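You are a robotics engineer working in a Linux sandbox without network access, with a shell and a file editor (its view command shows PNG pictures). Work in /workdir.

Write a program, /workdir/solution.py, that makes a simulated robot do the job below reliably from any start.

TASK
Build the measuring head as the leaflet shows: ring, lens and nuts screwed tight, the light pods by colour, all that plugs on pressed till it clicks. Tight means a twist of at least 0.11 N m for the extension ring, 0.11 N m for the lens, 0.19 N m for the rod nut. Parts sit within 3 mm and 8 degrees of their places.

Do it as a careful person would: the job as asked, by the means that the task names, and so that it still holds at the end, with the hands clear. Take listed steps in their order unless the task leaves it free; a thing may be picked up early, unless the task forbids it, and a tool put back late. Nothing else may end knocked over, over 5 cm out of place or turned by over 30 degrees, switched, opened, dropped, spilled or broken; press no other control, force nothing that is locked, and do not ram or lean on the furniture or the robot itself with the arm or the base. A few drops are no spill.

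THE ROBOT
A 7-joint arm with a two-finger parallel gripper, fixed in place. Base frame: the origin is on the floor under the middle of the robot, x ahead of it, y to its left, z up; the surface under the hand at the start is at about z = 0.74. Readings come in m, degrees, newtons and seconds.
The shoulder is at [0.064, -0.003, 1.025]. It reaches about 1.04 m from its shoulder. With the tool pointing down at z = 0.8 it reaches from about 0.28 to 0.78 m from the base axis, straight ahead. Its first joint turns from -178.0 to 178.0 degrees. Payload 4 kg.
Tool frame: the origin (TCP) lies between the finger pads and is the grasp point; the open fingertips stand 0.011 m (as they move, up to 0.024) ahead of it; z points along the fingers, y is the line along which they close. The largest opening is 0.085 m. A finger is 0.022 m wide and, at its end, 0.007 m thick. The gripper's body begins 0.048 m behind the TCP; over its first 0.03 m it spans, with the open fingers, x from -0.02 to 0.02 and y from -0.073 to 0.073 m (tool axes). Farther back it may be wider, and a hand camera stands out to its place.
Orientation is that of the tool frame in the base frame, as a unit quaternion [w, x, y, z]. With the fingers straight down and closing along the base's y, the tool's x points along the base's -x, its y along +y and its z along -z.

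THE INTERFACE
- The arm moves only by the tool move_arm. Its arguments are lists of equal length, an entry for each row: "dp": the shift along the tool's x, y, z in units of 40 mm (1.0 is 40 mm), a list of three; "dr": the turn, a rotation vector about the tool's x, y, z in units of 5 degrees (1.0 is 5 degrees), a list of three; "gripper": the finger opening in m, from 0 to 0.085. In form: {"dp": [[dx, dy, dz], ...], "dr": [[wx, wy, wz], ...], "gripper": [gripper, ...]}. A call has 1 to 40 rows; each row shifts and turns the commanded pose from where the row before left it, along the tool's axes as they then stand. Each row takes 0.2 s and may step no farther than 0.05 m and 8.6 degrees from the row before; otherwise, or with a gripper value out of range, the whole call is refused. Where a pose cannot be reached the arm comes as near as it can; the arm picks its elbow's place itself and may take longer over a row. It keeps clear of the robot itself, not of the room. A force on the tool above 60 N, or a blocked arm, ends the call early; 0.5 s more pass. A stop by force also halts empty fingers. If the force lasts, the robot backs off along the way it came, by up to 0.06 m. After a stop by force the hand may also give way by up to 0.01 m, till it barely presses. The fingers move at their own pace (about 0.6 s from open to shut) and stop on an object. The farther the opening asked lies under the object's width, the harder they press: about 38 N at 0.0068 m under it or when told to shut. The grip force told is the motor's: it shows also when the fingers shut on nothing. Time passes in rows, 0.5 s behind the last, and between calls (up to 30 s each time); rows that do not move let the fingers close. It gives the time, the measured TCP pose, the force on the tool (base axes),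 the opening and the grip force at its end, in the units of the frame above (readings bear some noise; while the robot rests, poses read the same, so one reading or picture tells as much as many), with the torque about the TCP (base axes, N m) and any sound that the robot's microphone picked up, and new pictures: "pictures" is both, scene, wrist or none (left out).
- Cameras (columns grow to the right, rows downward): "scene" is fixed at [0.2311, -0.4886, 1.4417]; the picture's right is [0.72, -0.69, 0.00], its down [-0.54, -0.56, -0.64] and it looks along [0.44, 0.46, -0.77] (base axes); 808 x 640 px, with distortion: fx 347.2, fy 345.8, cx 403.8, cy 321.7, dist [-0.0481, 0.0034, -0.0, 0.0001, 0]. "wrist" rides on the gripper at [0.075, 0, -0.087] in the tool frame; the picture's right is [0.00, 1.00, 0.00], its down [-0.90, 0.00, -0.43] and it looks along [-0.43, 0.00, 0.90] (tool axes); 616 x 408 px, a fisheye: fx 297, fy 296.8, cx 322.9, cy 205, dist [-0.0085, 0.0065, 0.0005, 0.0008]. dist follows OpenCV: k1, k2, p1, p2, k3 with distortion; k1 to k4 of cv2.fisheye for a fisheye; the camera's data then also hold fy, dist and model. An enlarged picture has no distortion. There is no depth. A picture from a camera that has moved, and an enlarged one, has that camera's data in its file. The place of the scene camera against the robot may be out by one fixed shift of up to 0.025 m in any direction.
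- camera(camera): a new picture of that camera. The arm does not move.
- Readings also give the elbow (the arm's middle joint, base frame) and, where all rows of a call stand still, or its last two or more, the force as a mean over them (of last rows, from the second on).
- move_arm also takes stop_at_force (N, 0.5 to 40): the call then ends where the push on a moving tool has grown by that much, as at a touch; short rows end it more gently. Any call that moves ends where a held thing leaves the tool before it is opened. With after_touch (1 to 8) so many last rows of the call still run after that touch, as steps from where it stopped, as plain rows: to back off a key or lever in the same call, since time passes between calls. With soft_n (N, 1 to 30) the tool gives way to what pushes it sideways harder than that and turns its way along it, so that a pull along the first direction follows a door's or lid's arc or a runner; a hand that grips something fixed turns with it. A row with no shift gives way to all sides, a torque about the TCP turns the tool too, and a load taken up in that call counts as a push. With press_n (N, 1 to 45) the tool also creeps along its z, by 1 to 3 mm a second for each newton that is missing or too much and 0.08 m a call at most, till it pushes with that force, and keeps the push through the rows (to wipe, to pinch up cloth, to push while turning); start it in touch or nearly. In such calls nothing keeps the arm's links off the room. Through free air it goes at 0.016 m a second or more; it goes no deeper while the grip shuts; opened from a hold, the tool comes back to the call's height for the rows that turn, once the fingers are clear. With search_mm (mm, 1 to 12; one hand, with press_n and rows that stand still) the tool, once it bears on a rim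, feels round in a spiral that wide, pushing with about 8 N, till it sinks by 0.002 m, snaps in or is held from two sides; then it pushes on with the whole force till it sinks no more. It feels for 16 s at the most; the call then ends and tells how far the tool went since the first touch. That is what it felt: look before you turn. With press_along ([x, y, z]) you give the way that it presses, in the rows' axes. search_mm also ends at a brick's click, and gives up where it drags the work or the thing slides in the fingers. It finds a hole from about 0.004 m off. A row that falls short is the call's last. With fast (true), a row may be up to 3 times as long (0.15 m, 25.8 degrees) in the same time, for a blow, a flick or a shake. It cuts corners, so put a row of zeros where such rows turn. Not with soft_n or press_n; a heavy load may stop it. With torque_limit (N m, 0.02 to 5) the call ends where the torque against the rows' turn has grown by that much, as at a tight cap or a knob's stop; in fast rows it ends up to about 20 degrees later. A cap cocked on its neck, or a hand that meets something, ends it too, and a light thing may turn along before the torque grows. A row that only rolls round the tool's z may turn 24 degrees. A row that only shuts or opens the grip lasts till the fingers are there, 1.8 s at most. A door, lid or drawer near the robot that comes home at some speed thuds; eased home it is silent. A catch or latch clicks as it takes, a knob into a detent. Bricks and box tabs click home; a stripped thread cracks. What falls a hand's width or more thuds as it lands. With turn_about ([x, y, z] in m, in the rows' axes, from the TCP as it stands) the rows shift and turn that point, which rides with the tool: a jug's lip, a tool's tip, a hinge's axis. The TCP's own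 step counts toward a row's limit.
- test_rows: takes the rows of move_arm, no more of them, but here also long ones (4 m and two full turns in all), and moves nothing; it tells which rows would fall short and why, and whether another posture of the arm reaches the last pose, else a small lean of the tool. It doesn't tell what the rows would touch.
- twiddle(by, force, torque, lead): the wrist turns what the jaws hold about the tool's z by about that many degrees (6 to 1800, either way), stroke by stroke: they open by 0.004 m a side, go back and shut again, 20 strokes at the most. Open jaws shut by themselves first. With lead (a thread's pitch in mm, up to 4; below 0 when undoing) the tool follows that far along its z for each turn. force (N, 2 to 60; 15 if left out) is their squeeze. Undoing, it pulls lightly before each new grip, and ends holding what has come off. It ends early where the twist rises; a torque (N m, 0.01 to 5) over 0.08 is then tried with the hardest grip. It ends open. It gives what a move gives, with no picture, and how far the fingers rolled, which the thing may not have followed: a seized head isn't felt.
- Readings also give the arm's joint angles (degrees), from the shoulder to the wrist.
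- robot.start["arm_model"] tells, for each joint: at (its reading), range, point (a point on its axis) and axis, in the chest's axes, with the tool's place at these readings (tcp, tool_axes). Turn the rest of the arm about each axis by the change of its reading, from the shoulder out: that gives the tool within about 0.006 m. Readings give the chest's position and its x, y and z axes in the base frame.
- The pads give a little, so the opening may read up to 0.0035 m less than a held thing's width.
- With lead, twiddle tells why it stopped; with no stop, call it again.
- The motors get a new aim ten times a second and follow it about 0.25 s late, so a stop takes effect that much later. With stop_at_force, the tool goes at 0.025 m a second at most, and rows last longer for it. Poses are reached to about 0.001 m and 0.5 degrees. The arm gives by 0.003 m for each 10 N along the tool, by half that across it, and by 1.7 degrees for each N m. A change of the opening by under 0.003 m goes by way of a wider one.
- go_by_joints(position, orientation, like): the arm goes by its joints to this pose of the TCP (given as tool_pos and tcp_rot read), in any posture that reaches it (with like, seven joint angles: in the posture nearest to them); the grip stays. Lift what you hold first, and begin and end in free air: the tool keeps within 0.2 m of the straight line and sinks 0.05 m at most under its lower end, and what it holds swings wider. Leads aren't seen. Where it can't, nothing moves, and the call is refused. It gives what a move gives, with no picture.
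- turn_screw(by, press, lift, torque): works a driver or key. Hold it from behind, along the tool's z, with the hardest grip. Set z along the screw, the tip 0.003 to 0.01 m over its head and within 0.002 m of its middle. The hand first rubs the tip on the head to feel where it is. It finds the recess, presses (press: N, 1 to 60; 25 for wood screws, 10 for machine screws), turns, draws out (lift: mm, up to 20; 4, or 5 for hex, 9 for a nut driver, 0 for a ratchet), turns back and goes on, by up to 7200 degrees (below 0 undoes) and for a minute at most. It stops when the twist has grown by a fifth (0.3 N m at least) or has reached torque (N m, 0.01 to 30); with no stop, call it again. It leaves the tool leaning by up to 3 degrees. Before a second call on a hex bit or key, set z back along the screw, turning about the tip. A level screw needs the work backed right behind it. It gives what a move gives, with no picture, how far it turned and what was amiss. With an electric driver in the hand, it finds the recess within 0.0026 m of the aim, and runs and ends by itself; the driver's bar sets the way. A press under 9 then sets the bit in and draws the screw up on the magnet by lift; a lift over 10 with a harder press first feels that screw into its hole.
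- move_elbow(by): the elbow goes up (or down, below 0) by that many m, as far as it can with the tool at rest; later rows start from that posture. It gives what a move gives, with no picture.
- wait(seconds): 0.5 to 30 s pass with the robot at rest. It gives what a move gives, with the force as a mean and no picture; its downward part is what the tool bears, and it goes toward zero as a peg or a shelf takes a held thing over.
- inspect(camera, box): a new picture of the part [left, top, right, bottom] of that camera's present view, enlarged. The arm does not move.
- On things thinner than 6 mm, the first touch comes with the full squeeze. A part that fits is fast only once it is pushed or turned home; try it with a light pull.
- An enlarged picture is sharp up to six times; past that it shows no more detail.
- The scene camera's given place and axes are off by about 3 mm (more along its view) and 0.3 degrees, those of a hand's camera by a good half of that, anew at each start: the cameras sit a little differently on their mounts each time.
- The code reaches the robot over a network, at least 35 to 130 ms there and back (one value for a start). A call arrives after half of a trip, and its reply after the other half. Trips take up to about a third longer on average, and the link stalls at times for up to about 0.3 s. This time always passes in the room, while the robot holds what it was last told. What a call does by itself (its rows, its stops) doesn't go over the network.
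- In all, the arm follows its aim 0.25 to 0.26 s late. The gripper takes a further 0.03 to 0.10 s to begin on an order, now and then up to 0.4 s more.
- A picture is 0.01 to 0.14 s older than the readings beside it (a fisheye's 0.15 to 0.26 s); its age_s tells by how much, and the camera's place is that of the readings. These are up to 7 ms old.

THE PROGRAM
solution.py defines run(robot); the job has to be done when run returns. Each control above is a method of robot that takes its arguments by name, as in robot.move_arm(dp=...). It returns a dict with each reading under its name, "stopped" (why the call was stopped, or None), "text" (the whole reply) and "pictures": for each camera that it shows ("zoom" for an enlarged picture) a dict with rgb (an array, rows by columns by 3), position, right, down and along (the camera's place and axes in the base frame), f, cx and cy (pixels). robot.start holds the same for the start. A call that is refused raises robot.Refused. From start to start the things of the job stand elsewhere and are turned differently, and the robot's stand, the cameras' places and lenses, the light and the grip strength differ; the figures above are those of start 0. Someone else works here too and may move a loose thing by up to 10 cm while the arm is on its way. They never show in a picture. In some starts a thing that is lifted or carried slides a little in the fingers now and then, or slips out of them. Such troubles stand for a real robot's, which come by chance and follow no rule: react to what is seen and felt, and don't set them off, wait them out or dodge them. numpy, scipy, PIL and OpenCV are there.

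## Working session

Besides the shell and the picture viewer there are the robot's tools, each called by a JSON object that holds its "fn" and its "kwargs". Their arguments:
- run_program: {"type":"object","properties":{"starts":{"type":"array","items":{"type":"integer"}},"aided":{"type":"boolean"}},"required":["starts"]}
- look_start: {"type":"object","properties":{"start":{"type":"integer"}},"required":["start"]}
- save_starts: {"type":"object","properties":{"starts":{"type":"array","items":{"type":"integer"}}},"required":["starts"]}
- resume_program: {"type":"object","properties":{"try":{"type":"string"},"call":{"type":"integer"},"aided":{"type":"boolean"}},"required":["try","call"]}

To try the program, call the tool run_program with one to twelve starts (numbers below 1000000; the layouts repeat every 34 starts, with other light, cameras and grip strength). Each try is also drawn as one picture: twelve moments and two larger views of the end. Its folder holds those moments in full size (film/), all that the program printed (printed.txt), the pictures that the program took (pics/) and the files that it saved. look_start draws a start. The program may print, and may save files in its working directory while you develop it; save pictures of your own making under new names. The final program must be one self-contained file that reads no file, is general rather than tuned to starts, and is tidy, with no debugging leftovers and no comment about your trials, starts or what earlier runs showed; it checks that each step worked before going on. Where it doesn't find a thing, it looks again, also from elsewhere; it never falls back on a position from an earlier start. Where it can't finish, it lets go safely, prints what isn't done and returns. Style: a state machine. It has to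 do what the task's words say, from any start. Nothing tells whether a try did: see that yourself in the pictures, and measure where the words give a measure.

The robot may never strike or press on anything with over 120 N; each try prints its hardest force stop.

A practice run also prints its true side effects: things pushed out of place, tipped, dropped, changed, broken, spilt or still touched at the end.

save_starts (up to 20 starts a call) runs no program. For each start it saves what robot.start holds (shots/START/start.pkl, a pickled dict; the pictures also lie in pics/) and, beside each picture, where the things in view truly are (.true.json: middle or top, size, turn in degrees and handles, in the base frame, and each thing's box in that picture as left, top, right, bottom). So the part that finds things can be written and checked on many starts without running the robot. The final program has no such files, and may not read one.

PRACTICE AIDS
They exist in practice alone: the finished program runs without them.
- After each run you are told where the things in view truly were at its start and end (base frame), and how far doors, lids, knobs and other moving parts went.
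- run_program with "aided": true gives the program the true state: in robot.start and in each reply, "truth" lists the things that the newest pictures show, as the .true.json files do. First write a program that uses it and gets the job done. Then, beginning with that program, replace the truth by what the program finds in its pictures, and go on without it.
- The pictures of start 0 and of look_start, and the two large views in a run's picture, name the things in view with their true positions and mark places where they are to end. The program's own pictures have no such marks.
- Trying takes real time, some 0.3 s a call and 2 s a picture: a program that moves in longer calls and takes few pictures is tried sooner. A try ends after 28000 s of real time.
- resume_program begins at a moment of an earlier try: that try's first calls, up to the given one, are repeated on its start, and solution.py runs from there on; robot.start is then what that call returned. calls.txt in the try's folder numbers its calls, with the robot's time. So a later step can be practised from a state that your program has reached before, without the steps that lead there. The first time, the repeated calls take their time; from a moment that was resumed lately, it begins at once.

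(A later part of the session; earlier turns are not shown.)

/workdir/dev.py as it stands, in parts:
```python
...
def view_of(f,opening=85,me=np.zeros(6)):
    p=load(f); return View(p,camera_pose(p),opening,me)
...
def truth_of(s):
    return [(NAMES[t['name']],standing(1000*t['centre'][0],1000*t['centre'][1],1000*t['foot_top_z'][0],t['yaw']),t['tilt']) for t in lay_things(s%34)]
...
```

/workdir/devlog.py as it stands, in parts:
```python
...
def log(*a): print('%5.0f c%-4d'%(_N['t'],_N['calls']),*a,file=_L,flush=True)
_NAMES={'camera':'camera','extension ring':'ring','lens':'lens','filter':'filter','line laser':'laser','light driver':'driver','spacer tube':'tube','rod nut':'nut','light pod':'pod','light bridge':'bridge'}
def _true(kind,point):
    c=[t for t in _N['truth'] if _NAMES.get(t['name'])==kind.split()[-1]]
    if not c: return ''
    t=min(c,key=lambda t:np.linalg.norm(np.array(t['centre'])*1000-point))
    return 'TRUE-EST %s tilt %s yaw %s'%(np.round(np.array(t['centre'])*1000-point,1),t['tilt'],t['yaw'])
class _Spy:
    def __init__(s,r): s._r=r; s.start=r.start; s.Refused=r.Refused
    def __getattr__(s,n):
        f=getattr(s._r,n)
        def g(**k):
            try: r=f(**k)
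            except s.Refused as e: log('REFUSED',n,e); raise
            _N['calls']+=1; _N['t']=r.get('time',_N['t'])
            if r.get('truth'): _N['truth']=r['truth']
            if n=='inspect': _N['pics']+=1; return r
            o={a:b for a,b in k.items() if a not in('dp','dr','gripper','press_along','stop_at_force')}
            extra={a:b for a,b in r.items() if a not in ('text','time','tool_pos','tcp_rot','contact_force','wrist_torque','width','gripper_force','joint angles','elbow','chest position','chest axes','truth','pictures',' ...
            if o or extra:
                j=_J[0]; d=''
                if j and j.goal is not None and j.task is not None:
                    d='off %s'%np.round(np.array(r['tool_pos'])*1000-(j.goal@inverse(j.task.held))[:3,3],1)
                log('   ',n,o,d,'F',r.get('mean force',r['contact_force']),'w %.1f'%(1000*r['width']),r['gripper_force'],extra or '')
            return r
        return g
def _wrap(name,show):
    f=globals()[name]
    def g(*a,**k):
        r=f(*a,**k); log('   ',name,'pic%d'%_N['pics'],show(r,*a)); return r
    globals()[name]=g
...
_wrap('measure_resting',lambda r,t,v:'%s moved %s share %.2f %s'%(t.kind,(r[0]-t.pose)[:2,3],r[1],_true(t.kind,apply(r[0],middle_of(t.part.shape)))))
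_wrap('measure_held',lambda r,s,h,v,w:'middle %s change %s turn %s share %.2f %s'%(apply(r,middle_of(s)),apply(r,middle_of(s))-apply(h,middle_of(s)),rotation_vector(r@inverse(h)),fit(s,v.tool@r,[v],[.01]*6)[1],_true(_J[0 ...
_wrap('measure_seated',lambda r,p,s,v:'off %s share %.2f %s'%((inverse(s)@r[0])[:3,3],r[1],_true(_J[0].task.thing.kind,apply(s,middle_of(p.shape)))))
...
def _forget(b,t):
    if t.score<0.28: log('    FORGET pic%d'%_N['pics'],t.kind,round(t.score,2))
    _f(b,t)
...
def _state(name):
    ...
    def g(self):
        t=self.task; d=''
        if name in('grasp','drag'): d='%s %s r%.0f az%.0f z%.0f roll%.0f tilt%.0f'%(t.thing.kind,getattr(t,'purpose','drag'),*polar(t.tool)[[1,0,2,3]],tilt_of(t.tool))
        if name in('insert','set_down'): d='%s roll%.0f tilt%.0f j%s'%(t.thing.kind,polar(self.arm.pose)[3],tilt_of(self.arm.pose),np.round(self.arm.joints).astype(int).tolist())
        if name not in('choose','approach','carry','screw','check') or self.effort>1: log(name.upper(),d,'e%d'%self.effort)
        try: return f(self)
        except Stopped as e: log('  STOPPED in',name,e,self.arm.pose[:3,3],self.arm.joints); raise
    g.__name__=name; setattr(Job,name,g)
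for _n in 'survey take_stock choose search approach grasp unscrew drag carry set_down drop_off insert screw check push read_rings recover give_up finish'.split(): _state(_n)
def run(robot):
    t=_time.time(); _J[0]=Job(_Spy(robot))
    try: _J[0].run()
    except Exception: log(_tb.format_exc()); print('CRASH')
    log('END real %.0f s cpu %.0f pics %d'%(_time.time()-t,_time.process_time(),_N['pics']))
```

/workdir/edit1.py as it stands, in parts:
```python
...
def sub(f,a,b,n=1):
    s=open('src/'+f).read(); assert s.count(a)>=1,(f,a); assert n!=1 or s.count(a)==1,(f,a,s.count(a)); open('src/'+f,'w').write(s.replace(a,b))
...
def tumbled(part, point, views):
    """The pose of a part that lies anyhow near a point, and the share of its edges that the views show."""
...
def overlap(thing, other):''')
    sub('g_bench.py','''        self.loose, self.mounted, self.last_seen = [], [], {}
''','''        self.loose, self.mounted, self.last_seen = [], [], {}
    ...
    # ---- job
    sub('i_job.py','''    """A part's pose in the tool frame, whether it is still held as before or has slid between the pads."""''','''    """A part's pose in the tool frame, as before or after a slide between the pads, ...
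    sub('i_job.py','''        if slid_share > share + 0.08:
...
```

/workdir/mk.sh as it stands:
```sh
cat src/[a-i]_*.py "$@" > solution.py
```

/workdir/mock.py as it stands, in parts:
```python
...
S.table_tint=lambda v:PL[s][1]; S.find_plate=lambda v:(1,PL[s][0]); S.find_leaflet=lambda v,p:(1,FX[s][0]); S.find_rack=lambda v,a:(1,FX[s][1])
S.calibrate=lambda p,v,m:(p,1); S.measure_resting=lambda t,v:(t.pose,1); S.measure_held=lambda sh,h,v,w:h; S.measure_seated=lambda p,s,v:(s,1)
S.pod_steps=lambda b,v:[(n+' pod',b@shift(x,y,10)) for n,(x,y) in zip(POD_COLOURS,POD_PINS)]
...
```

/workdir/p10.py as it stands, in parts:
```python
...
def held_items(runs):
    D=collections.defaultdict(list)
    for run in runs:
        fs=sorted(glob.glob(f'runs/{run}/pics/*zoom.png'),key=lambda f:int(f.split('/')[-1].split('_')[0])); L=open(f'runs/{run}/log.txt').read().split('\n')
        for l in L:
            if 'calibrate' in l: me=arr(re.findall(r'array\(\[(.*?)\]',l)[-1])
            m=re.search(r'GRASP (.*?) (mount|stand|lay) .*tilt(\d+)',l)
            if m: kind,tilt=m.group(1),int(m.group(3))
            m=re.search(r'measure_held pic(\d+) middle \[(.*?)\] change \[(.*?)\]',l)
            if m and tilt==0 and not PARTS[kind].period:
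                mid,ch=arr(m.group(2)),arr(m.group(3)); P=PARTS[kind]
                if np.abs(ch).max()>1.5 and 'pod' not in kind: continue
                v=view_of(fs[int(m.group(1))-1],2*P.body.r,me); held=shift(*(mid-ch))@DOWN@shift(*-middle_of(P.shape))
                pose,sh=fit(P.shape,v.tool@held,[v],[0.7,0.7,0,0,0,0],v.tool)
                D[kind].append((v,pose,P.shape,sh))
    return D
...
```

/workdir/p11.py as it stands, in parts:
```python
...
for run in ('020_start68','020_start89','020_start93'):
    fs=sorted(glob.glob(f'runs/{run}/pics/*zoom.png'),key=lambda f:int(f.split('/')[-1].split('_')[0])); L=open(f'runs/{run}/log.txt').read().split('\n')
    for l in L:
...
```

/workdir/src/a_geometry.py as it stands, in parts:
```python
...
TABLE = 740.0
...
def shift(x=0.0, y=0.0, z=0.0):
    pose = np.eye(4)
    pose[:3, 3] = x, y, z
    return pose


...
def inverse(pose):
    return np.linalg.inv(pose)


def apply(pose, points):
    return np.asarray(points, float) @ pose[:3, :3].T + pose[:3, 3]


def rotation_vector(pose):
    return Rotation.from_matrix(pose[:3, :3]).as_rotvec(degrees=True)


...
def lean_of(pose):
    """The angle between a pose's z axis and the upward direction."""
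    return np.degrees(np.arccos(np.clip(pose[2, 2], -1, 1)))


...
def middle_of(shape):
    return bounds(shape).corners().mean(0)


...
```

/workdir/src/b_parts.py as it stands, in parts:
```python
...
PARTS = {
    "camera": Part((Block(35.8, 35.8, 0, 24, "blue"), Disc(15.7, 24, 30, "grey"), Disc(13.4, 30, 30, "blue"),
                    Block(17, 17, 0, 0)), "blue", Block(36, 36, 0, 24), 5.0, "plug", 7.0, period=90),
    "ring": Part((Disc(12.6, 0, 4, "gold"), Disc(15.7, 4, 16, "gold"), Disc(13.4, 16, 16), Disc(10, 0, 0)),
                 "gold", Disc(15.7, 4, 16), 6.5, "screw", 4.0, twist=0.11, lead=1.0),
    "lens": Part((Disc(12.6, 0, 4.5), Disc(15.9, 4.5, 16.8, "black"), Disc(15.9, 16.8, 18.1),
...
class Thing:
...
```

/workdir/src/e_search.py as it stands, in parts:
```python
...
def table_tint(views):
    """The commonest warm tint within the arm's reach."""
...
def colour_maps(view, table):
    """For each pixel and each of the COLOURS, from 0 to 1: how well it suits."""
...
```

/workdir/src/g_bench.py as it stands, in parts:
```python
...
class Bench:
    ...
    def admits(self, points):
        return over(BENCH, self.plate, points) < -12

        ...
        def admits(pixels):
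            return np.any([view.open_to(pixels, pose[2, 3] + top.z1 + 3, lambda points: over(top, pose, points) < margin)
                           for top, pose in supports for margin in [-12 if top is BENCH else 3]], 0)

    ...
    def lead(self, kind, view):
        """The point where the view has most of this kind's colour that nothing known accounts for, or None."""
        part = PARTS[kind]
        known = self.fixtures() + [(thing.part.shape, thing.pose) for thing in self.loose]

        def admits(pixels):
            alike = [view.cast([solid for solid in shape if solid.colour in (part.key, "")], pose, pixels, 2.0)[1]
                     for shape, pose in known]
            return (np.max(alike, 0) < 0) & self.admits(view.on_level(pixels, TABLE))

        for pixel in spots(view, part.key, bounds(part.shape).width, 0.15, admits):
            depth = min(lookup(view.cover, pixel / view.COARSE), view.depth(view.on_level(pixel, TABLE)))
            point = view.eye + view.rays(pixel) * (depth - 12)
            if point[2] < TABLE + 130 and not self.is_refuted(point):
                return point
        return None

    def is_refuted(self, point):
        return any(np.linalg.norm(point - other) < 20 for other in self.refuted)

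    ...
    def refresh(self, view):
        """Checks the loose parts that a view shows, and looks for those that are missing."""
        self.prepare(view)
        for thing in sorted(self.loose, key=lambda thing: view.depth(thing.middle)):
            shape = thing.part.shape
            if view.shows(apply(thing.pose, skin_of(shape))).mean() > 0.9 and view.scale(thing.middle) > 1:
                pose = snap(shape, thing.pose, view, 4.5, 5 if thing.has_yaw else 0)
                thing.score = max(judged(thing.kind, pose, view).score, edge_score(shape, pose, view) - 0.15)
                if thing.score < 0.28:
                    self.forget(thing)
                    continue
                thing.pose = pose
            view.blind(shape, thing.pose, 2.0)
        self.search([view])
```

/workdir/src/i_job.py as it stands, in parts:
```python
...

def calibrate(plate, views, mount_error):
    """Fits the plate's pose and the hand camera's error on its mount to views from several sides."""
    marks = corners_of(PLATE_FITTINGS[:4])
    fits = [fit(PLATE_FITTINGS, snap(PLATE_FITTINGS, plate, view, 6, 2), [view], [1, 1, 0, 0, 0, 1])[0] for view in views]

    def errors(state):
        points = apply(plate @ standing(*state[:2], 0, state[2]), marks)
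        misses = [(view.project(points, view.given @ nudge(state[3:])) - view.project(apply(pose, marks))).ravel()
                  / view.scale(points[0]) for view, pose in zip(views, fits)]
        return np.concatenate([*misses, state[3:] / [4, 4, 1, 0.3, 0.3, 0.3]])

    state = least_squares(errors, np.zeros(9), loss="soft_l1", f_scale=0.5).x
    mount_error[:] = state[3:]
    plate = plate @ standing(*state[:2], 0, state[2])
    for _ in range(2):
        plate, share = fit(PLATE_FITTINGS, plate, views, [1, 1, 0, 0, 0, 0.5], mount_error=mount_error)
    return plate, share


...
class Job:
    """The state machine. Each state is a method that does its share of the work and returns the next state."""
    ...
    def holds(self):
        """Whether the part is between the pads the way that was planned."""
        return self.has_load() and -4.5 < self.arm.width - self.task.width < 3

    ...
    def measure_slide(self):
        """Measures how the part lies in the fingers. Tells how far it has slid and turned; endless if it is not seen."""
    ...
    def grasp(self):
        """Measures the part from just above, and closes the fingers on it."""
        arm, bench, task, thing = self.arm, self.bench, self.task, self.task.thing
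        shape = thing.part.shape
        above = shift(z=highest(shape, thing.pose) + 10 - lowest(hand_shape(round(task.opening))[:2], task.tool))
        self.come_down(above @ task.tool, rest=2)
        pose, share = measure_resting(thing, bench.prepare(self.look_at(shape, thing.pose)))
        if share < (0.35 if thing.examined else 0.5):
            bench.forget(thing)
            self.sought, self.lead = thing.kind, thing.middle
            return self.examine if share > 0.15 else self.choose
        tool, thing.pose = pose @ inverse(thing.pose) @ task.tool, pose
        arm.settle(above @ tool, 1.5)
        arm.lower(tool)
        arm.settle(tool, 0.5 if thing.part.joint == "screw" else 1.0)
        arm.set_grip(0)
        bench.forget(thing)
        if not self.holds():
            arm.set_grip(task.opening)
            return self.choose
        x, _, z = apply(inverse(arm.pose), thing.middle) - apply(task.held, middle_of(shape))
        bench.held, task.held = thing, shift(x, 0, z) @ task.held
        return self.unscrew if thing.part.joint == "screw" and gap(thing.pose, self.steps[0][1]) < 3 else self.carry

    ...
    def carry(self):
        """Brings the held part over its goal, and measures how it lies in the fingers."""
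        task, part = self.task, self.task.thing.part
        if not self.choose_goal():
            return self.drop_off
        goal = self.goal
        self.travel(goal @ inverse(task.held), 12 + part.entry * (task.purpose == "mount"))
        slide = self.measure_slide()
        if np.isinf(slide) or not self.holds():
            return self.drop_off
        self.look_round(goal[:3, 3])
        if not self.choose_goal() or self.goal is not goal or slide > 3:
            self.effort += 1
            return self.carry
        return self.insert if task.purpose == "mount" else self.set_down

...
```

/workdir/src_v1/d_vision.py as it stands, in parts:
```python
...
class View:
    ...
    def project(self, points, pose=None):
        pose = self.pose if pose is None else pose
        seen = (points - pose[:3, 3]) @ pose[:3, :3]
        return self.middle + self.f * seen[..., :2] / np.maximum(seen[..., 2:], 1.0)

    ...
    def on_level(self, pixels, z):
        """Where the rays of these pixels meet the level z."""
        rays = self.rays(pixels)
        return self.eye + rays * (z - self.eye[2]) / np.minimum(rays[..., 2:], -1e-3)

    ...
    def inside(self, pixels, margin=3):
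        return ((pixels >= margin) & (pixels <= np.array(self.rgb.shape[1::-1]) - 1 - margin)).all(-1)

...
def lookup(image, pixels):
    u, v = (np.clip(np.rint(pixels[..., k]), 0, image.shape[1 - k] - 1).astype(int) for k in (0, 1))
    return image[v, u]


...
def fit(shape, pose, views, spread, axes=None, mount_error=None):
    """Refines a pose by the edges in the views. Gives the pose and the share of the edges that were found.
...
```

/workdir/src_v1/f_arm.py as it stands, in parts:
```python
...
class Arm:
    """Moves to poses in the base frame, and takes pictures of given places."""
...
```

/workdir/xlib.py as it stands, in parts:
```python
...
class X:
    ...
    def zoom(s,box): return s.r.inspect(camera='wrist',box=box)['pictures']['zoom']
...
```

```bash
cd /workdir; cat > edit2.py <<'EOF'
from edit1 import sub
sub('i_job.py','''        slide = self.measure_slide()
        if np.isinf(slide) or not self.holds():
            return self.drop_off
''','''        if not self.holds():
            return self.recover
        slide = self.measure_slide()
        if np.isinf(slide):
            return self.drop_off
''')
sub('g_bench.py','if thing.score < 0.28:','if thing.score < 0.22:')
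sub('g_bench.py','''            return (np.max(alike, 0) < 0) & self.admits(view.on_level(pixels, TABLE))
''','''            past_hand = lookup(view.cover, pixels / view.COARSE) > 160
            return (np.max(alike, 0) < 0) & past_hand & self.admits(view.on_level(pixels, TABLE))
''')
sub('g_bench.py','if point[2] < TABLE + 130 and not self.is_refuted(point):','if not self.is_refuted(point):')
EOF
python edit2.py
python - <<'EOF'
s=open('/workdir/devlog.py').read()
s=s.replace("""            try: r=f(**k)
""","""            try: r=_inject(f,k) if n=='move_arm' and _DROP[0] else f(**k)
""")
s=s.replace("class _Spy:","""_DROP=[0.0]; _RNG=np.random.default_rng(); _DONE=set(); _REC=[]
import pickle as _pk
def _inject(f,k):
    j=_J[0]
    if j.bench and j.bench.held and 'press_n' not in k and k['gripper'][0]==0 and len(j.bench.mounted) not in _DONE:
        for i,p in enumerate(k['dp']):
            dt=max(0.2,np.linalg.norm(p)*40/25 if 'stop_at_force' in k else 0)
            if _RNG.random()<dt*_DROP[0] and (i>1 or j.arm.pose[2,3]-j.task.tool[2,3]>12):
                _DONE.add(len(j.bench.mounted)); n=min(i+2,len(k['dp'])); w=min(0.085,(j.arm.width+9)/1000)
                f(**{**k,'dp':k['dp'][:n],'dr':k['dr'][:n],'gripper':[0.0]*i+[w]*(n-i)}); _N['calls']+=1
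                r=dict(f(dp=[[0,0,0]],dr=[[0,0,0]],gripper=[0.0])); r['stopped']='INJECTED DROP'
                log('DROP',j.task.thing.kind,'at',(inverse(j.bench.plate)@shift(*np.array(r['tool_pos'])*1000))[:3,3].round())
                return r
    return f(**k)
def _truths(kind):
    b=_J[0].bench
    return [(np.round(apply(inverse(b.plate),np.array(t['centre'])*1000)).tolist(),t['tilt']) for t in _N['truth'] if _NAMES.get(t['name'])==kind.split()[-1]]
_look=Arm.look
def _look2(self,point,size):
    v=_look(self,point,size); j=_J[0]; b=j.bench
    if b: _REC.append(dict(pic=_N['pics'],call=_N['calls'],state=_N.get('state'),given=v.given,width=self.width,me=self.mount_error.copy(),point=point,sought=j.sought,truth=_N['truth'],plate=b.plate,tint=b.tint,leaflet=b.leaflet,rack=b.rack,
        loose=[(t.kind,t.pose) for t in b.loose],mounted=[(t.kind,t.pose) for t in b.mounted],held=(b.held.kind,j.task.held,j.task.width) if b.held else None,goal=j.goal,kind=j.task.thing.kind if j.task else None))
    if b and _N.get('state')=='search': log('    truth pic%d'%_N['pics'],j.sought,_truths(j.sought))
    return v
Arm.look=_look2
class _Spy:""")
s=s.replace("""lambda r,s,h,v,w:'middle %s change %s turn %s share %.2f %s'%(apply(r,middle_of(s)),apply(r,middle_of(s))-apply(h,middle_of(s)),rotation_vector(r@inverse(h)),fit(s,v.tool@r,[v],[.01]*6)[1],_true(_J[0].task.thing.kind,apply(v.tool@r,middle_of(s)))))""",
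"""lambda r,s,h,v,w:'change %s turn %s share %.2f %s'%(apply(r[0],middle_of(s))-apply(h,middle_of(s)),rotation_vector(r[0]@inverse(h)),r[1],_true(_J[0].task.thing.kind,apply(v.tool@r[0],middle_of(s)))))
_wrap('tumbled',lambda r,p,pt,v:'%s at %s lean %.0f share %.2f %s'%(_J[0].sought,apply(inverse(_J[0].bench.plate)@r[0],middle_of(p.shape)).round(),lean_of(r[0]),r[1],_true(_J[0].sought,apply(r[0],middle_of(p.shape)))))""")
s=s.replace("t.score<0.28","t.score<0.22")
s=s.replace("        t=self.task; d=''\n        if name in('grasp'","        t=self.task; d=''; _N['state']=name\n        if name in('search','examine'): d=self.sought\n        if name in('grasp'")
s=s.replace("search approach","search examine approach")
s=s.replace("    log('END real","    _pk.dump(_REC,open('record.pkl','wb'))\n    log('END real")
open('/workdir/devlog.py','w').write(s)
open('/workdir/devdrop.py','w').write('''
_DROP[0]=1/5.0
_give=Job.give_up
def _skip(self):
    if not self.steps or self.steps[0][0] in('camera','tube','bridge'): return _give(self)
    _give(self); n={'ring':3,'lens':2}.get(self.steps[0][0],1)
    for _ in range(n):
        kind,seat=self.steps.pop(0); log('SKIP',kind); self.bench.mounted.append(Thing(kind,seat))
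    self.effort=0; self.sought=self.vantages=self.unchecked=self.bench.held=None
    return self.choose
Job.give_up=_skip
''')
s=open('/workdir/mock.py').read().replace("S.measure_held=lambda sh,h,v,w:h;","S.measure_held=lambda sh,h,v,w:(h,1);")
open('/workdir/mock.py','w').write(s)
EOF
sh mk.sh devlog.py; OMP_NUM_THREADS=1 timeout 500 python mock.py 55; tail -5 /tmp/mock/log.txt
cat > p13.py <<'EOF'
from dev import *
import re
def arr(s): return np.array([float(x) for x in s.replace(',',' ').split()])
tiles=[]
for s in (68,89,93,70):
    run=f'020_start{s}'
    fs=sorted(glob.glob(f'runs/{run}/pics/*zoom.png'),key=lambda f:int(f.split('/')[-1].split('_')[0])); L=open(f'runs/{run}/log.txt').read()
    me=arr(re.findall(r'array\(\[(.*?)\]',[l for l in L.split('\n') if 'calibrate' in l][0])[-1])
    tint=table_tint([view_of(f) for f in fs[:12]])
    views=[view_of(f,85,me) for f in fs[12:18:2]]
    for v in views: v.maps=colour_maps(v,tint)
    for kind,pose,tilt in truth_of(s):
        mid=pose[:3,3]+[0,0,8]
        if sum(bool(v.inside(v.project(mid),25)) for v in views)>=2 and kind!='pod':
            t=time.time(); p,sh=tumbled(PARTS[kind],mid+[8,-6,9],views)
            print(s,kind,tilt,'err',apply(p,middle_of(PARTS[kind].shape))-mid,'lean %.1f share %.2f t %.1f'%(lean_of(p),sh,time.time()-t),flush=True)
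EOF
OMP_NUM_THREADS=1 timeout 500 python p13.py
```

```text
The measuring head is built.
  936 c417      move_arm {'press_n': 8.88} off [0. 0. 0.] F [0, 0, 0] w 17.7 37 
  938 c418      move_arm {'press_n': 15.54} off [0. 0. 0.] F [0, 0, 0] w 17.7 37 {'heard': 'snap'}
  939 c419      move_arm {'press_n': 1.5} off [0. 0. 0.] F [0, 0, 0] w 17.7 37 
  941 c422  FINISH  e0
  943 c423  END real 14 s cpu 15 pics 148
68 driver 0 err [-10.22   1.01 -14.45] lean 55.3 share 0.57 t 14.5
68 nut 0 err [ 1.33 -0.3  -1.36] lean 13.1 share 0.58 t 3.1
89 ring 0 err [ 6.22 16.75 -7.  ] lean 54.0 share 0.20 t 3.6
89 laser 90 err [-0.43 -0.99  0.28] lean 92.2 share 0.77 t 5.8
89 nut 0 err [-0.07 -0.41  0.15] lean 1.8 share 0.94 t 3.3
93 camera 0 err [ 8.46  9.48 10.63] lean 58.7 share 0.40 t 12.6
93 laser 0 err [-0.52 -0.56 13.47] lean 0.1 share 0.94 t 3.4
70 ring 0 err [-0.54 -0.75 -0.43] lean 1.9 share 0.83 t 3.1
70 filter 0 err [-0.89 -1.03 -2.83] lean 1.7 share 0.89 t 2.8
70 laser 0 err [-1.3  -0.95 13.05] lean 0.1 share 0.89 t 5.0
70 nut 0 err [-0.72 -1.36 -0.81] lean 3.5 share 0.83 t 3.6
```

```bash
cd /workdir; sh mk.sh devlog.py devdrop.py; python -c "import solution"
```

```text
(no output)
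```

{"fn": "run_program", "kwargs": {"starts": [70,73,76,97], "aided": true}}

```text
start 70: the program ran to its end; ended at 2071 s after 779 calls; force stops 0; side effects: none; picture: runs/021_start70/film.png
truly, at the start (base frame, m): spacer tube middle [0.616, 0.175, 0.785], turned -102.0 degrees; spacer tube middle [0.606, 0.13, 0.785], turned -102.0 degrees; light bridge middle [0.672, -0.535, 0.748], turned 102.0 degrees; camera middle [0.301, 0.0, 0.755], turned 54.0 degrees; extension ring middle [0.371, -0.09, 0.748], turned 135.0 degrees; lens middle [0.503, 0.091, 0.758], turned -9.0 degrees; filter middle [0.575, -0.129, 0.745], turned 162.0 degrees; line laser middle [0.482, 0.018, 0.761], turned 178.0 degrees; line laser middle [0.392, -0.206, 0.761], turned -52.0 degrees; light driver middle [0.475, -0.019, 0.749], turned 168.0 degrees; rod nut middle [0.401, -0.269, 0.747], turned -114.0 degrees; rod nut middle [0.519, -0.393, 0.747], turned -28.0 degrees; light pod middle [0.355, -0.473, 0.747], turned 109.0 degrees; light pod middle [0.352, -0.36, 0.747], turned -112.0 degrees; light pod middle [0.498, -0.451, 0.747], turned 11.0 degrees; light pod middle [0.582, -0.291, 0.747], turned 28.0 degrees
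truly, at the end (base frame, m): spacer tube middle [0.498, -0.116, 0.787], turned -118.0 degrees; spacer tube middle [0.498, -0.28, 0.787], turned -38.0 degrees; light bridge middle [0.551, -0.29, 0.762], turned -141.0 degrees; camera middle [0.49, -0.198, 0.768], turned 90.0 degrees; extension ring middle [0.49, -0.198, 0.79], turned 122.0 degrees; lens middle [0.503, 0.091, 0.758], turned -9.0 degrees; filter middle [0.33, -0.558, 0.745], turned 103.0 degrees; line laser middle [0.444, -0.25, 0.773], turned 178.0 degrees; line laser middle [0.444, -0.146, 0.773], turned -35.0 degrees; light driver middle [0.444, -0.198, 0.761], turned 90.0 degrees; rod nut middle [0.311, -0.259, 0.747], turned -157.0 degrees; rod nut middle [0.519, -0.393, 0.747], turned -28.0 degrees; light pod middle [0.355, -0.473, 0.747], turned 109.0 degrees; light pod middle [0.51, 0.182, 0.747], turned -62.0 degrees; light pod middle [0.498, -0.451, 0.747], turned 11.0 degrees; light pod middle [0.584, -0.293, 0.748], turned 27.0 degrees
Not done: ring, lens, filter, driver, laser, laser, tube, tube, bridge, nut, nut, white pod, blue pod, green pod, red pod
Not done: bridge, nut, nut, white pod, blue pod, green pod, red pod

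start 73: the program ran to its end; ended at 2051 s after 990 calls; force stops 0; side effects: none; picture: runs/021_start73/film.png
truly, at the start (base frame, m): spacer tube middle [0.323, 0.594, 0.785], turned -80.0 degrees; spacer tube middle [0.331, 0.548, 0.785], turned -80.0 degrees; light bridge middle [0.825, 0.179, 0.748], turned -153.0 degrees; camera middle [0.362, 0.238, 0.755], turned 56.0 degrees; extension ring middle [0.172, 0.406, 0.748], turned -110.0 degrees; lens middle [0.254, 0.451, 0.758], turned -109.0 degrees; filter middle [0.158, 0.584, 0.745], turned 165.0 degrees; line laser middle [0.164, 0.507, 0.761], turned 122.0 degrees; line laser middle [0.371, 0.372, 0.759], turned -145.0 degrees; light driver middle [0.058, 0.487, 0.749], turned 58.0 degrees; rod nut middle [0.663, 0.214, 0.747], turned -105.0 degrees; rod nut middle [0.64, 0.269, 0.747], turned -44.0 degrees; light pod middle [0.593, 0.146, 0.747], turned 45.0 degrees; light pod middle [0.45, 0.105, 0.747], turned -38.0 degrees; light pod middle [0.621, -0.043, 0.747], turned -159.0 degrees; light pod middle [0.578, 0.069, 0.747], turned -41.0 degrees
truly, at the end (base frame, m): spacer tube middle [0.515, 0.26, 0.787], turned -99.0 degrees; spacer tube middle [0.399, 0.376, 0.787], turned -87.0 degrees; light bridge middle [0.451, 0.313, 0.83], turned -45.0 degrees; camera middle [0.451, 0.313, 0.767], turned 45.0 degrees; extension ring middle [0.451, 0.313, 0.786], turned -135.0 degrees; lens middle [0.451, 0.313, 0.809], turned -123.0 degrees; filter middle [0.451, 0.313, 0.827], turned 137.0 degrees; line laser middle [0.455, 0.243, 0.773], turned -14.0 degrees; line laser middle [0.159, 0.376, 0.747], turned -141.0 degrees; light driver middle [0.241, 0.44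, 0.749], turned 156.0 degrees; rod nut middle [0.399, 0.376, 0.839], turned -92.0 degrees; rod nut middle [0.515, 0.26, 0.839], turned -35.0 degrees; light pod middle [0.242, 0.442, 0.765], turned 100.0 degrees; light pod middle [0.462, 0.278, 0.84], turned -23.0 degrees; light pod middle [0.486, 0.302, 0.84], turned -133.0 degrees; light pod middle [0.44, 0.348, 0.84], turned -45.0 degrees
Not done: driver, laser, laser, tube, tube, bridge, nut, nut, white pod, blue pod, green pod, red pod
Not done: laser, laser, tube, tube, bridge, nut, nut, white pod, blue pod, green pod, red pod
Not done: red pod
The measuring head is built.

start 76: the program ran to its end; ended at 1604 s after 700 calls; force stops 0; side effects: none; picture: runs/021_start76/film.png
truly, at the start (base frame, m): spacer tube middle [0.281, 0.543, 0.785], turned -58.0 degrees; spacer tube middle [0.305, 0.504, 0.785], turned -58.0 degrees; light bridge middle [0.851, 0.07, 0.748], turned -99.0 degrees; camera middle [0.465, 0.111, 0.755], turned -151.0 degrees; extension ring middle [0.098, 0.395, 0.748], turned 22.0 degrees; lens middle [0.124, 0.575, 0.758], turned -63.0 degrees; filter middle [0.284, 0.255, 0.745], turned -29.0 degrees; line laser middle [0.201, 0.368, 0.761], turned 118.0 degrees; line laser middle [0.483, 0.323, 0.773], turned -100.0 degrees; light driver middle [0.388, 0.753, 0.749], turned -125.0 degrees; rod nut middle [0.599, 0.27, 0.747], turned -79.0 degrees; rod nut middle [0.717, 0.092, 0.747], turned 61.0 degrees; light pod middle [0.521, 0.082, 0.747], turned 38.0 degrees; light pod middle [0.473, 0.017, 0.747], turned 11.0 degrees; light pod middle [0.584, -0.058, 0.747], turned 123.0 degrees; light pod middle [0.545, -0.032, 0.747], turned -78.0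 degrees
truly, at the end (base frame, m): spacer tube middle [0.281, 0.543, 0.785], turned -58.0 degrees; spacer tube middle [0.305, 0.504, 0.785], turned -58.0 degrees; light bridge middle [0.851, 0.07, 0.748], turned -99.0 degrees; camera middle [0.486, 0.277, 0.767], turned -45.0 degrees; extension ring middle [0.486, 0.277, 0.786], turned -110.0 degrees; lens middle [0.486, 0.277, 0.809], turned -115.0 degrees; filter middle [0.486, 0.277, 0.827], turned -45.0 degrees; line laser middle [0.417, 0.282, 0.773], turned 87.0 degrees; line laser middle [0.491, 0.208, 0.773], turned 11.0 degrees; light driver middle [0.218, 0.458, 0.749], turned -19.0 degrees; rod nut middle [0.599, 0.27, 0.747], turned -79.0 degrees; rod nut middle [0.717, 0.092, 0.747], turned 61.0 degrees; light pod middle [0.521, 0.082, 0.747], turned 38.0 degrees; light pod middle [0.473, 0.017, 0.747], turned 11.0 degrees; light pod middle [0.584, -0.058, 0.747], turned 123.0 degrees; light pod middle [0.545, -0.032, 0.747], turned -78.0 degrees
Not done: driver, laser, laser, tube, tube, bridge, nut, nut, white pod, blue pod, green pod, red pod
Not done: tube, tube, bridge, nut, nut, white pod, blue pod, green pod, red pod

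start 97: the program ran to its end; ended at 1619 s after 780 calls; force stops 0; side effects: none; picture: runs/021_start97/film.png
truly, at the start (base frame, m): spacer tube middle [0.3, 0.658, 0.785], turned -69.0 degrees; spacer tube middle [0.317, 0.615, 0.785], turned -69.0 degrees; light bridge middle [0.76, 0.116, 0.748], turned -135.0 degrees; camera middle [0.419, 0.476, 0.755], turned -142.0 degrees; extension ring middle [0.209, 0.4, 0.748], turned -124.0 degrees; lens middle [0.093, 0.59, 0.758], turned -124.0 degrees; filter middle [0.588, 0.387, 0.745], turned -102.0 degrees; line laser middle [0.205, 0.543, 0.761], turned 158.0 degrees; line laser middle [0.551, 0.441, 0.761], turned -59.0 degrees; light driver middle [0.36, 0.239, 0.749], turned 124.0 degrees; rod nut middle [0.529, 0.193, 0.748], turned -80.0 degrees; rod nut middle [0.634, 0.093, 0.747], turned 74.0 degrees; light pod middle [0.444, 0.059, 0.747], turned 138.0 degrees; light pod middle [0.47, 0.112, 0.747], turned 51.0 degrees; light pod middle [0.598, -0.085, 0.747], turned -69.0 degrees; light pod middle [0.584, 0.074, 0.747], turned 118.0 degrees
truly, at the end (base frame, m): spacer tube middle [0.399, 0.377, 0.787], turned -99.0 degrees; spacer tube middle [0.454, 0.601, 0.748], turned -149.0 degrees; light bridge middle [0.76, 0.116, 0.748], turned -135.0 degrees; camera middle [0.451, 0.313, 0.767], turned -135.0 degrees; extension ring middle [0.451, 0.313, 0.786], turned 170.0 degrees; lens middle [0.451, 0.313, 0.809], turned 112.0 degrees; filter middle [0.451, 0.313, 0.827], turned -130.0 degrees; line laser middle [0.382, 0.317, 0.773], turned 127.0 degrees; line laser middle [0.455, 0.243, 0.773], turned 144.0 degrees; light driver middle [0.265, 0.438,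 0.749], turned 155.0 degrees; rod nut middle [0.529, 0.193, 0.748], turned -80.0 degrees; rod nut middle [0.634, 0.093, 0.747], turned 74.0 degrees; light pod middle [0.444, 0.059, 0.747], turned 138.0 degrees; light pod middle [0.47, 0.112, 0.747], turned 51.0 degrees; light pod middle [0.598, -0.085, 0.747], turned -69.0 degrees; light pod middle [0.584, 0.074, 0.747], turned 118.0 degrees
Not done: driver, laser, laser, tube, tube, bridge, nut, nut, white pod, blue pod, green pod, red pod
Not done: tube, bridge, nut, nut, white pod, blue pod, green pod, red pod
```

```bash
cd /workdir; for s in 70 73 76 97; do echo "=== $s"; grep -E "DROP|STOPPED|GIVE_UP|SKIP|tumbled|END|REFUSED|PUSH|UNSCREW|Traceback" runs/021_start$s/log.txt | sed -e 's/np.float64//g' -e 's/  */ /g' | grep -v "INJECTED" | cut -c1-150 | awk 'NR<=62'; done
```

```text
=== 70
 82 c38 DROP camera at [-373. -12. 111.]
 150 c83 DROP ring at [-0. -0. 76.]
 156 c86 DROP_OFF e2
 171 c95 tumbled pic38 ring at [-0. 0. 50.] lean 2 share 0.73 TRUE-EST [-0.1 0.2 0.3] tilt 0 yaw 119.0
 184 c101 UNSCREW e4
 254 c114 tumbled pic44 ring at [ 0. 0. 50.] lean 2 share 0.75 TRUE-EST [-0. 0.4 0.3] tilt 0 yaw 122.0
 268 c120 UNSCREW e5
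 338 c133 tumbled pic50 ring at [ 0. 0. 50.] lean 2 share 0.81 TRUE-EST [0.1 0.3 0.3] tilt 0 yaw 123.0
 354 c140 UNSCREW e6
 423 c153 tumbled pic56 ring at [-0. -0. 50.] lean 1 share 0.73 TRUE-EST [ 0.5 -0. -0.2] tilt 0 yaw 122.0
 437 c160 UNSCREW e7
 507 c173 tumbled pic62 ring at [ 0. 1. 50.] lean 3 share 0.71 TRUE-EST [-0.4 0.4 -0. ] tilt 0 yaw 123.0
 522 c179 UNSCREW e8
 591 c192 tumbled pic68 ring at [-0. -0. 50.] lean 3 share 0.73 TRUE-EST [0.2 0.1 0.2] tilt 0 yaw 122.0
 606 c198 UNSCREW e9
 676 c211 tumbled pic74 ring at [-0. 1. 50.] lean 2 share 0.75 TRUE-EST [-0.4 0. -0.2] tilt 0 yaw 122.0
 690 c217 UNSCREW e10
 760 c230 tumbled pic80 ring at [ 0. 0. 50.] lean 1 share 0.72 TRUE-EST [-0.1 0.5 0.1] tilt 0 yaw 121.0
 777 c239 UNSCREW e11
 849 c252 tumbled pic86 ring at [ 0. -0. 49.] lean 3 share 0.68 TRUE-EST [0.4 0.3 0.5] tilt 0 yaw 123.0
 865 c260 UNSCREW e12
 934 c273 tumbled pic92 ring at [-0. -0. 50.] lean 2 share 0.73 TRUE-EST [0.4 0. 0.2] tilt 0 yaw 121.0
 948 c279 UNSCREW e13
 1018 c292 tumbled pic98 ring at [ 0. 0. 50.] lean 2 share 0.68 TRUE-EST [-0.2 0.4 0.5] tilt 0 yaw 121.0
 1032 c298 UNSCREW e14
 1105 c311 tumbled pic104 ring at [-0. -0. 50.] lean 2 share 0.78 TRUE-EST [ 0.1 -0.1 0.2] tilt 0 yaw 121.0
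 1119 c317 UNSCREW e15
 1191 c330 tumbled pic110 ring at [ 0. -0. 50.] lean 2 share 0.71 TRUE-EST [0.3 0.5 0.3] tilt 0 yaw 122.0
 1207 c338 UNSCREW e16
 1277 c351 tumbled pic116 ring at [ 0. 0. 50.] lean 1 share 0.72 TRUE-EST [ 0. 0.4 -0.1] tilt 0 yaw 122.0
 1286 c353 GIVE_UP e17
 1288 c354 SKIP ring
 1288 c354 SKIP lens
 1288 c354 SKIP filter
 1307 c365 tumbled pic122 ring at [-5. 4. 74.] lean 28 share 0.41 TRUE-EST [ -4.1 -4.5 -24.4] tilt 0 yaw 122.0
 1324 c375 DROP driver at [-142. -14. 157.]
 1377 c408 DROP laser at [-52. -46. 68.]
 1437 c453 DROP tube at [-224. 90. 196.]
 1462 c465 STOPPED in carry stopped in row 12: the held thing left the tool; the commanded pose is now the measured one [520.9 -91.1 935.3] [-11.5, 27
 1515 c501 DROP tube at [-420. 0. 32.]
 1648 c586 DROP bridge at [ 69. 56. 146.]
 1982 c737 STOPPED in set_down stopped in row 4: the force on the tool changed by as much as was asked; the commanded pose now lies on the row's line,
 2064 c778 GIVE_UP e17
 2071 c779 END real 3010 s cpu 288 pics 243
=== 73
 87 c43 STOPPED in set_down stopped in row 4: the force on the tool changed by as much as was asked; the commanded pose now lies on the row's line, as
 90 c46 DROP laser at [-167. -143. 106.]
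 153 c91 DROP ring at [-0. -0. 74.]
 164 c101 STOPPED in insert stopped in row 3: the force on the tool changed by as much as was asked; the commanded pose now lies on the row's line, as
 396 c141 DROP filter at [-399. -16. 105.]
 447 c177 DROP driver at [-318. -100. 128.]
 702 c351 GIVE_UP e17
 718 c359 SKIP driver
 732 c370 DROP laser at [-194. -31. 369.]
 771 c389 STOPPED in set_down stopped in row 4: the force on the tool changed by as much as was asked; the commanded pose now lies on the row's line, 
 783 c396 STOPPED in set_down stopped in row 4: the force on the tool changed by as much as was asked; the commanded pose now lies on the row's line, 
 794 c402 STOPPED in set_down stopped in row 4: the force on the tool changed by as much as was asked; the commanded pose now lies on the row's line, 
 804 c408 STOPPED in set_down stopped in row 4: the force on the tool changed by as much as was asked; the commanded pose now lies on the row's line, 
 815 c415 STOPPED in set_down stopped in row 4: the force on the tool changed by as much as was asked; the commanded pose now lies on the row's line, 
 827 c422 STOPPED in set_down stopped in row 4: the force on the tool changed by as much as was asked; the commanded pose now lies on the row's line, 
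 838 c429 STOPPED in set_down stopped in row 4: the force on the tool changed by as much as was asked; the commanded pose now lies on the row's line, 
 849 c435 STOPPED in set_down stopped in row 4: the force on the tool changed by as much as was asked; the commanded pose now lies on the row's line, 
 859 c441 STOPPED in set_down stopped in row 4: the force on the tool changed by as much as was asked; the commanded pose now lies on the row's line, 
 870 c447 STOPPED in set_down stopped in row 4: the force on the tool changed by as much as was asked; the commanded pose now lies on the row's line, 
 881 c454 STOPPED in set_down stopped in row 4: the force on the tool changed by as much as was asked; the commanded pose now lies on the row's line, 
 893 c461 STOPPED in set_down stopped in row 4: the force on the tool changed by as much as was asked; the commanded pose now lies on the row's line, 
 904 c468 STOPPED in set_down stopped in row 4: the force on the tool changed by as much as was asked; the commanded pose now lies on the row's line, 
 915 c474 STOPPED in set_down stopped in row 4: the force on the tool changed by as much as was asked; the commanded pose now lies on the row's line, 
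 917 c476 GIVE_UP e17
 934 c483 SKIP laser
 951 c493 DROP laser at [-276. -88. 366.]
 1044 c552 DROP tube at [-251. 81. 154.]
 1097 c592 DROP tube at [-289. 109. 155.]
 1182 c651 DROP nut at [-59. 27. 148.]
 1208 c665 tumbled pic185 nut at [219. -17. 3.] lean 88 share 0.42 TRUE-EST [69.6 68.6 3.7] tilt 0 yaw -105.0
 1462 c713 tumbled pic201 nut at [-15. 217. 12.] lean 16 share 0.39 TRUE-EST [-0.3 1.8 0.9] tilt 58 yaw -44.0
 1499 c730 tumbled pic209 nut at [-16. 218. 13.] lean 59 share 0.70 TRUE-EST [-0.6 0.4 0.1] tilt 58 yaw -44.0
 1519 c741 DROP nut at [-197. 35. 107.]
 1748 c782 DROP white pod at [ 33. -106. 151.]
 1800 c820 DROP blue pod at [ 23. -43. 148.]
 1877 c882 DROP red pod at [218. -16. 109.]
 1910 c901 STOPPED in set_down stopped in row 4: the force on the tool changed by as much as was asked; the commanded pose now lies on the row's line,
 1918 c907 STOPPED in set_down stopped in row 4: the force on the tool changed by as much as was asked; the commanded pose now lies on the row's line,
 1927 c913 STOPPED in set_down stopped in row 4: the force on the tool changed by as much as was asked; the commanded pose now lies on the row's line,
 1936 c920 STOPPED in set_down stopped in row 4: the force on the tool changed by as much as was asked; the commanded pose now lies on the row's line,
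 1947 c927 STOPPED in set_down stopped in row 4: the force on the tool changed by as much as was asked; the commanded pose now lies on the row's line,
 1957 c934 STOPPED in set_down stopped in row 4: the force on the tool changed by as much as was asked; the commanded pose now lies on the row's line,
 1967 c941 STOPPED in set_down stopped in row 4: the force on the tool changed by as much as was asked; the commanded pose now lies on the row's line,
 1978 c947 STOPPED in set_down stopped in row 4: the force on the tool changed by as much as was asked; the commanded pose now lies on the row's line,
 1988 c954 STOPPED in set_down stopped in row 4: the force on the tool changed by as much as was asked; the commanded pose now lies on the row's line,
 1999 c960 STOPPED in set_down stopped in row 4: the force on the tool changed by as much as was asked; the commanded pose now lies on the row's line,
 2009 c966 STOPPED in set_down stopped in row 4: the force on the tool changed by as much as was asked; the commanded pose now lies on the row's line,
 2021 c973 STOPPED in set_down stopped in row 4: the force on the tool changed by as much as was asked; the commanded pose now lies on the row's line,
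 2032 c980 STOPPED in set_down stopped in row 4: the force on the tool changed by as much as was asked; the commanded pose now lies on the row's line,
 2035 c982 GIVE_UP e17
 2049 c989 SKIP red pod
 2051 c990 END real 3373 s cpu 142 pics 276
=== 76
 123 c56 DROP camera at [ 29. -27. 111.]
 185 c103 DROP ring at [-0. 1. 90.]
 211 c118 tumbled pic42 ring at [-2. 1. 49.] lean 18 share 0.87 TRUE-EST [ 0.2 0.2 -0.1] tilt 17 yaw -39.0
 384 c174 DROP lens at [-356. -182. 114.]
 531 c210 DROP filter at [-127. -157. 96.]
 591 c249 DROP driver at [-315. -63. 111.]
 632 c264 tumbled pic81 driver at [-321. -61. 10.] lean 1 share 0.80 TRUE-EST [-0.5 -0.5 -0.7] tilt 0 yaw -61.0
 877 c414 GIVE_UP e17
 894 c421 SKIP driver
 911 c430 DROP laser at [-81. -37. 368.]
 1017 c488 DROP laser at [-346. -65. 138.]
 1124 c550 tumbled pic154 tube at [-296. 29. 64.] lean 161 share 0.17 TRUE-EST [ 8.2 -2.7 -19. ] tilt 0 yaw -58.0
 1148 c558 tumbled pic158 tube at [-209. 29. 10.] lean 91 share 0.33 TRUE-EST [-53.2 59.2 35.5] tilt 0 yaw -58.0
 1240 c586 tumbled pic172 tube at [-268. 28. 16.] lean 126 share 0.13 TRUE-EST [-10.6 18.2 29.3] tilt 0 yaw -58.0
 1262 c594 tumbled pic176 tube at [-317. 55. 19.] lean 107 share 0.27 TRUE-EST [-19.5 3.5 25.8] tilt 0 yaw -58.0
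 1288 c602 tumbled pic180 tube at [-347. 55. 21.] lean 11 share 0.21 TRUE-EST [ 2. -17.8 24. ] tilt 0 yaw -58.0
 1313 c610 tumbled pic184 tube at [-210. 29. 11.] lean 76 share 0.34 TRUE-EST [-53.3 58.2 34.5] tilt 0 yaw -58.0
 1338 c618 tumbled pic188 tube at [-199. 12. 37.] lean 144 share 0.23 TRUE-EST [-48.9 78.2 8.1] tilt 0 yaw -58.0
 1365 c628 tumbled pic193 tube at [-323. 50. -15.] lean 77 share 0.31 TRUE-EST [-11.2 2.1 60.4] tilt 0 yaw -58.0
 1389 c636 tumbled pic197 tube at [-321. -64. 9.] lean 177 share 0.46 TRUE-EST [91.5 46.5 36.3] tilt 0 yaw -58.0
 1453 c654 tumbled pic206 tube at [-318. -63. 11.] lean 175 share 0.46 TRUE-EST [88.8 47.5 34.1] tilt 0 yaw -58.0
 1502 c669 tumbled pic213 tube at [-285. 25. 24.] lean 86 share 0.23 TRUE-EST [ 2.9 7.9 20.7] tilt 0 yaw -58.0
 1563 c689 tumbled pic223 tube at [-314. -59. 9.] lean 3 share 0.41 TRUE-EST [83.5 47.2 36.2] tilt 0 yaw -58.0
 1599 c699 GIVE_UP e17
 1604 c700 END real 2612 s cpu 398 pics 228
=== 97
 111 c67 DROP ring at [-122. -102. 117.]
 139 c82 tumbled pic32 ring at [-137. -85. 3.] lean 3 share 0.67 TRUE-EST [0.1 0.1 4.6] tilt 180 yaw -77.0
 379 c123 tumbled pic42 ring at [ 3. 3. 50.] lean 178 share 0.69 TRUE-EST [0.2 0.5 0.3] tilt 180 yaw 119.0
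 760 c313 DROP lens at [-291. -176. 115.]
 939 c370 DROP filter at [ 32. 107. 138.]
 994 c413 DROP driver at [ -0. -44. 42.]
 1238 c573 GIVE_UP e17
 1253 c580 SKIP driver
 1268 c589 DROP laser at [-49. -47. 230.]
 1331 c628 DROP laser at [-249. -25. 109.]
 1436 c691 DROP tube at [-234. 99. 197.]
 1616 c779 GIVE_UP e0
 1619 c780 END real 2680 s cpu 143 pics 226
```

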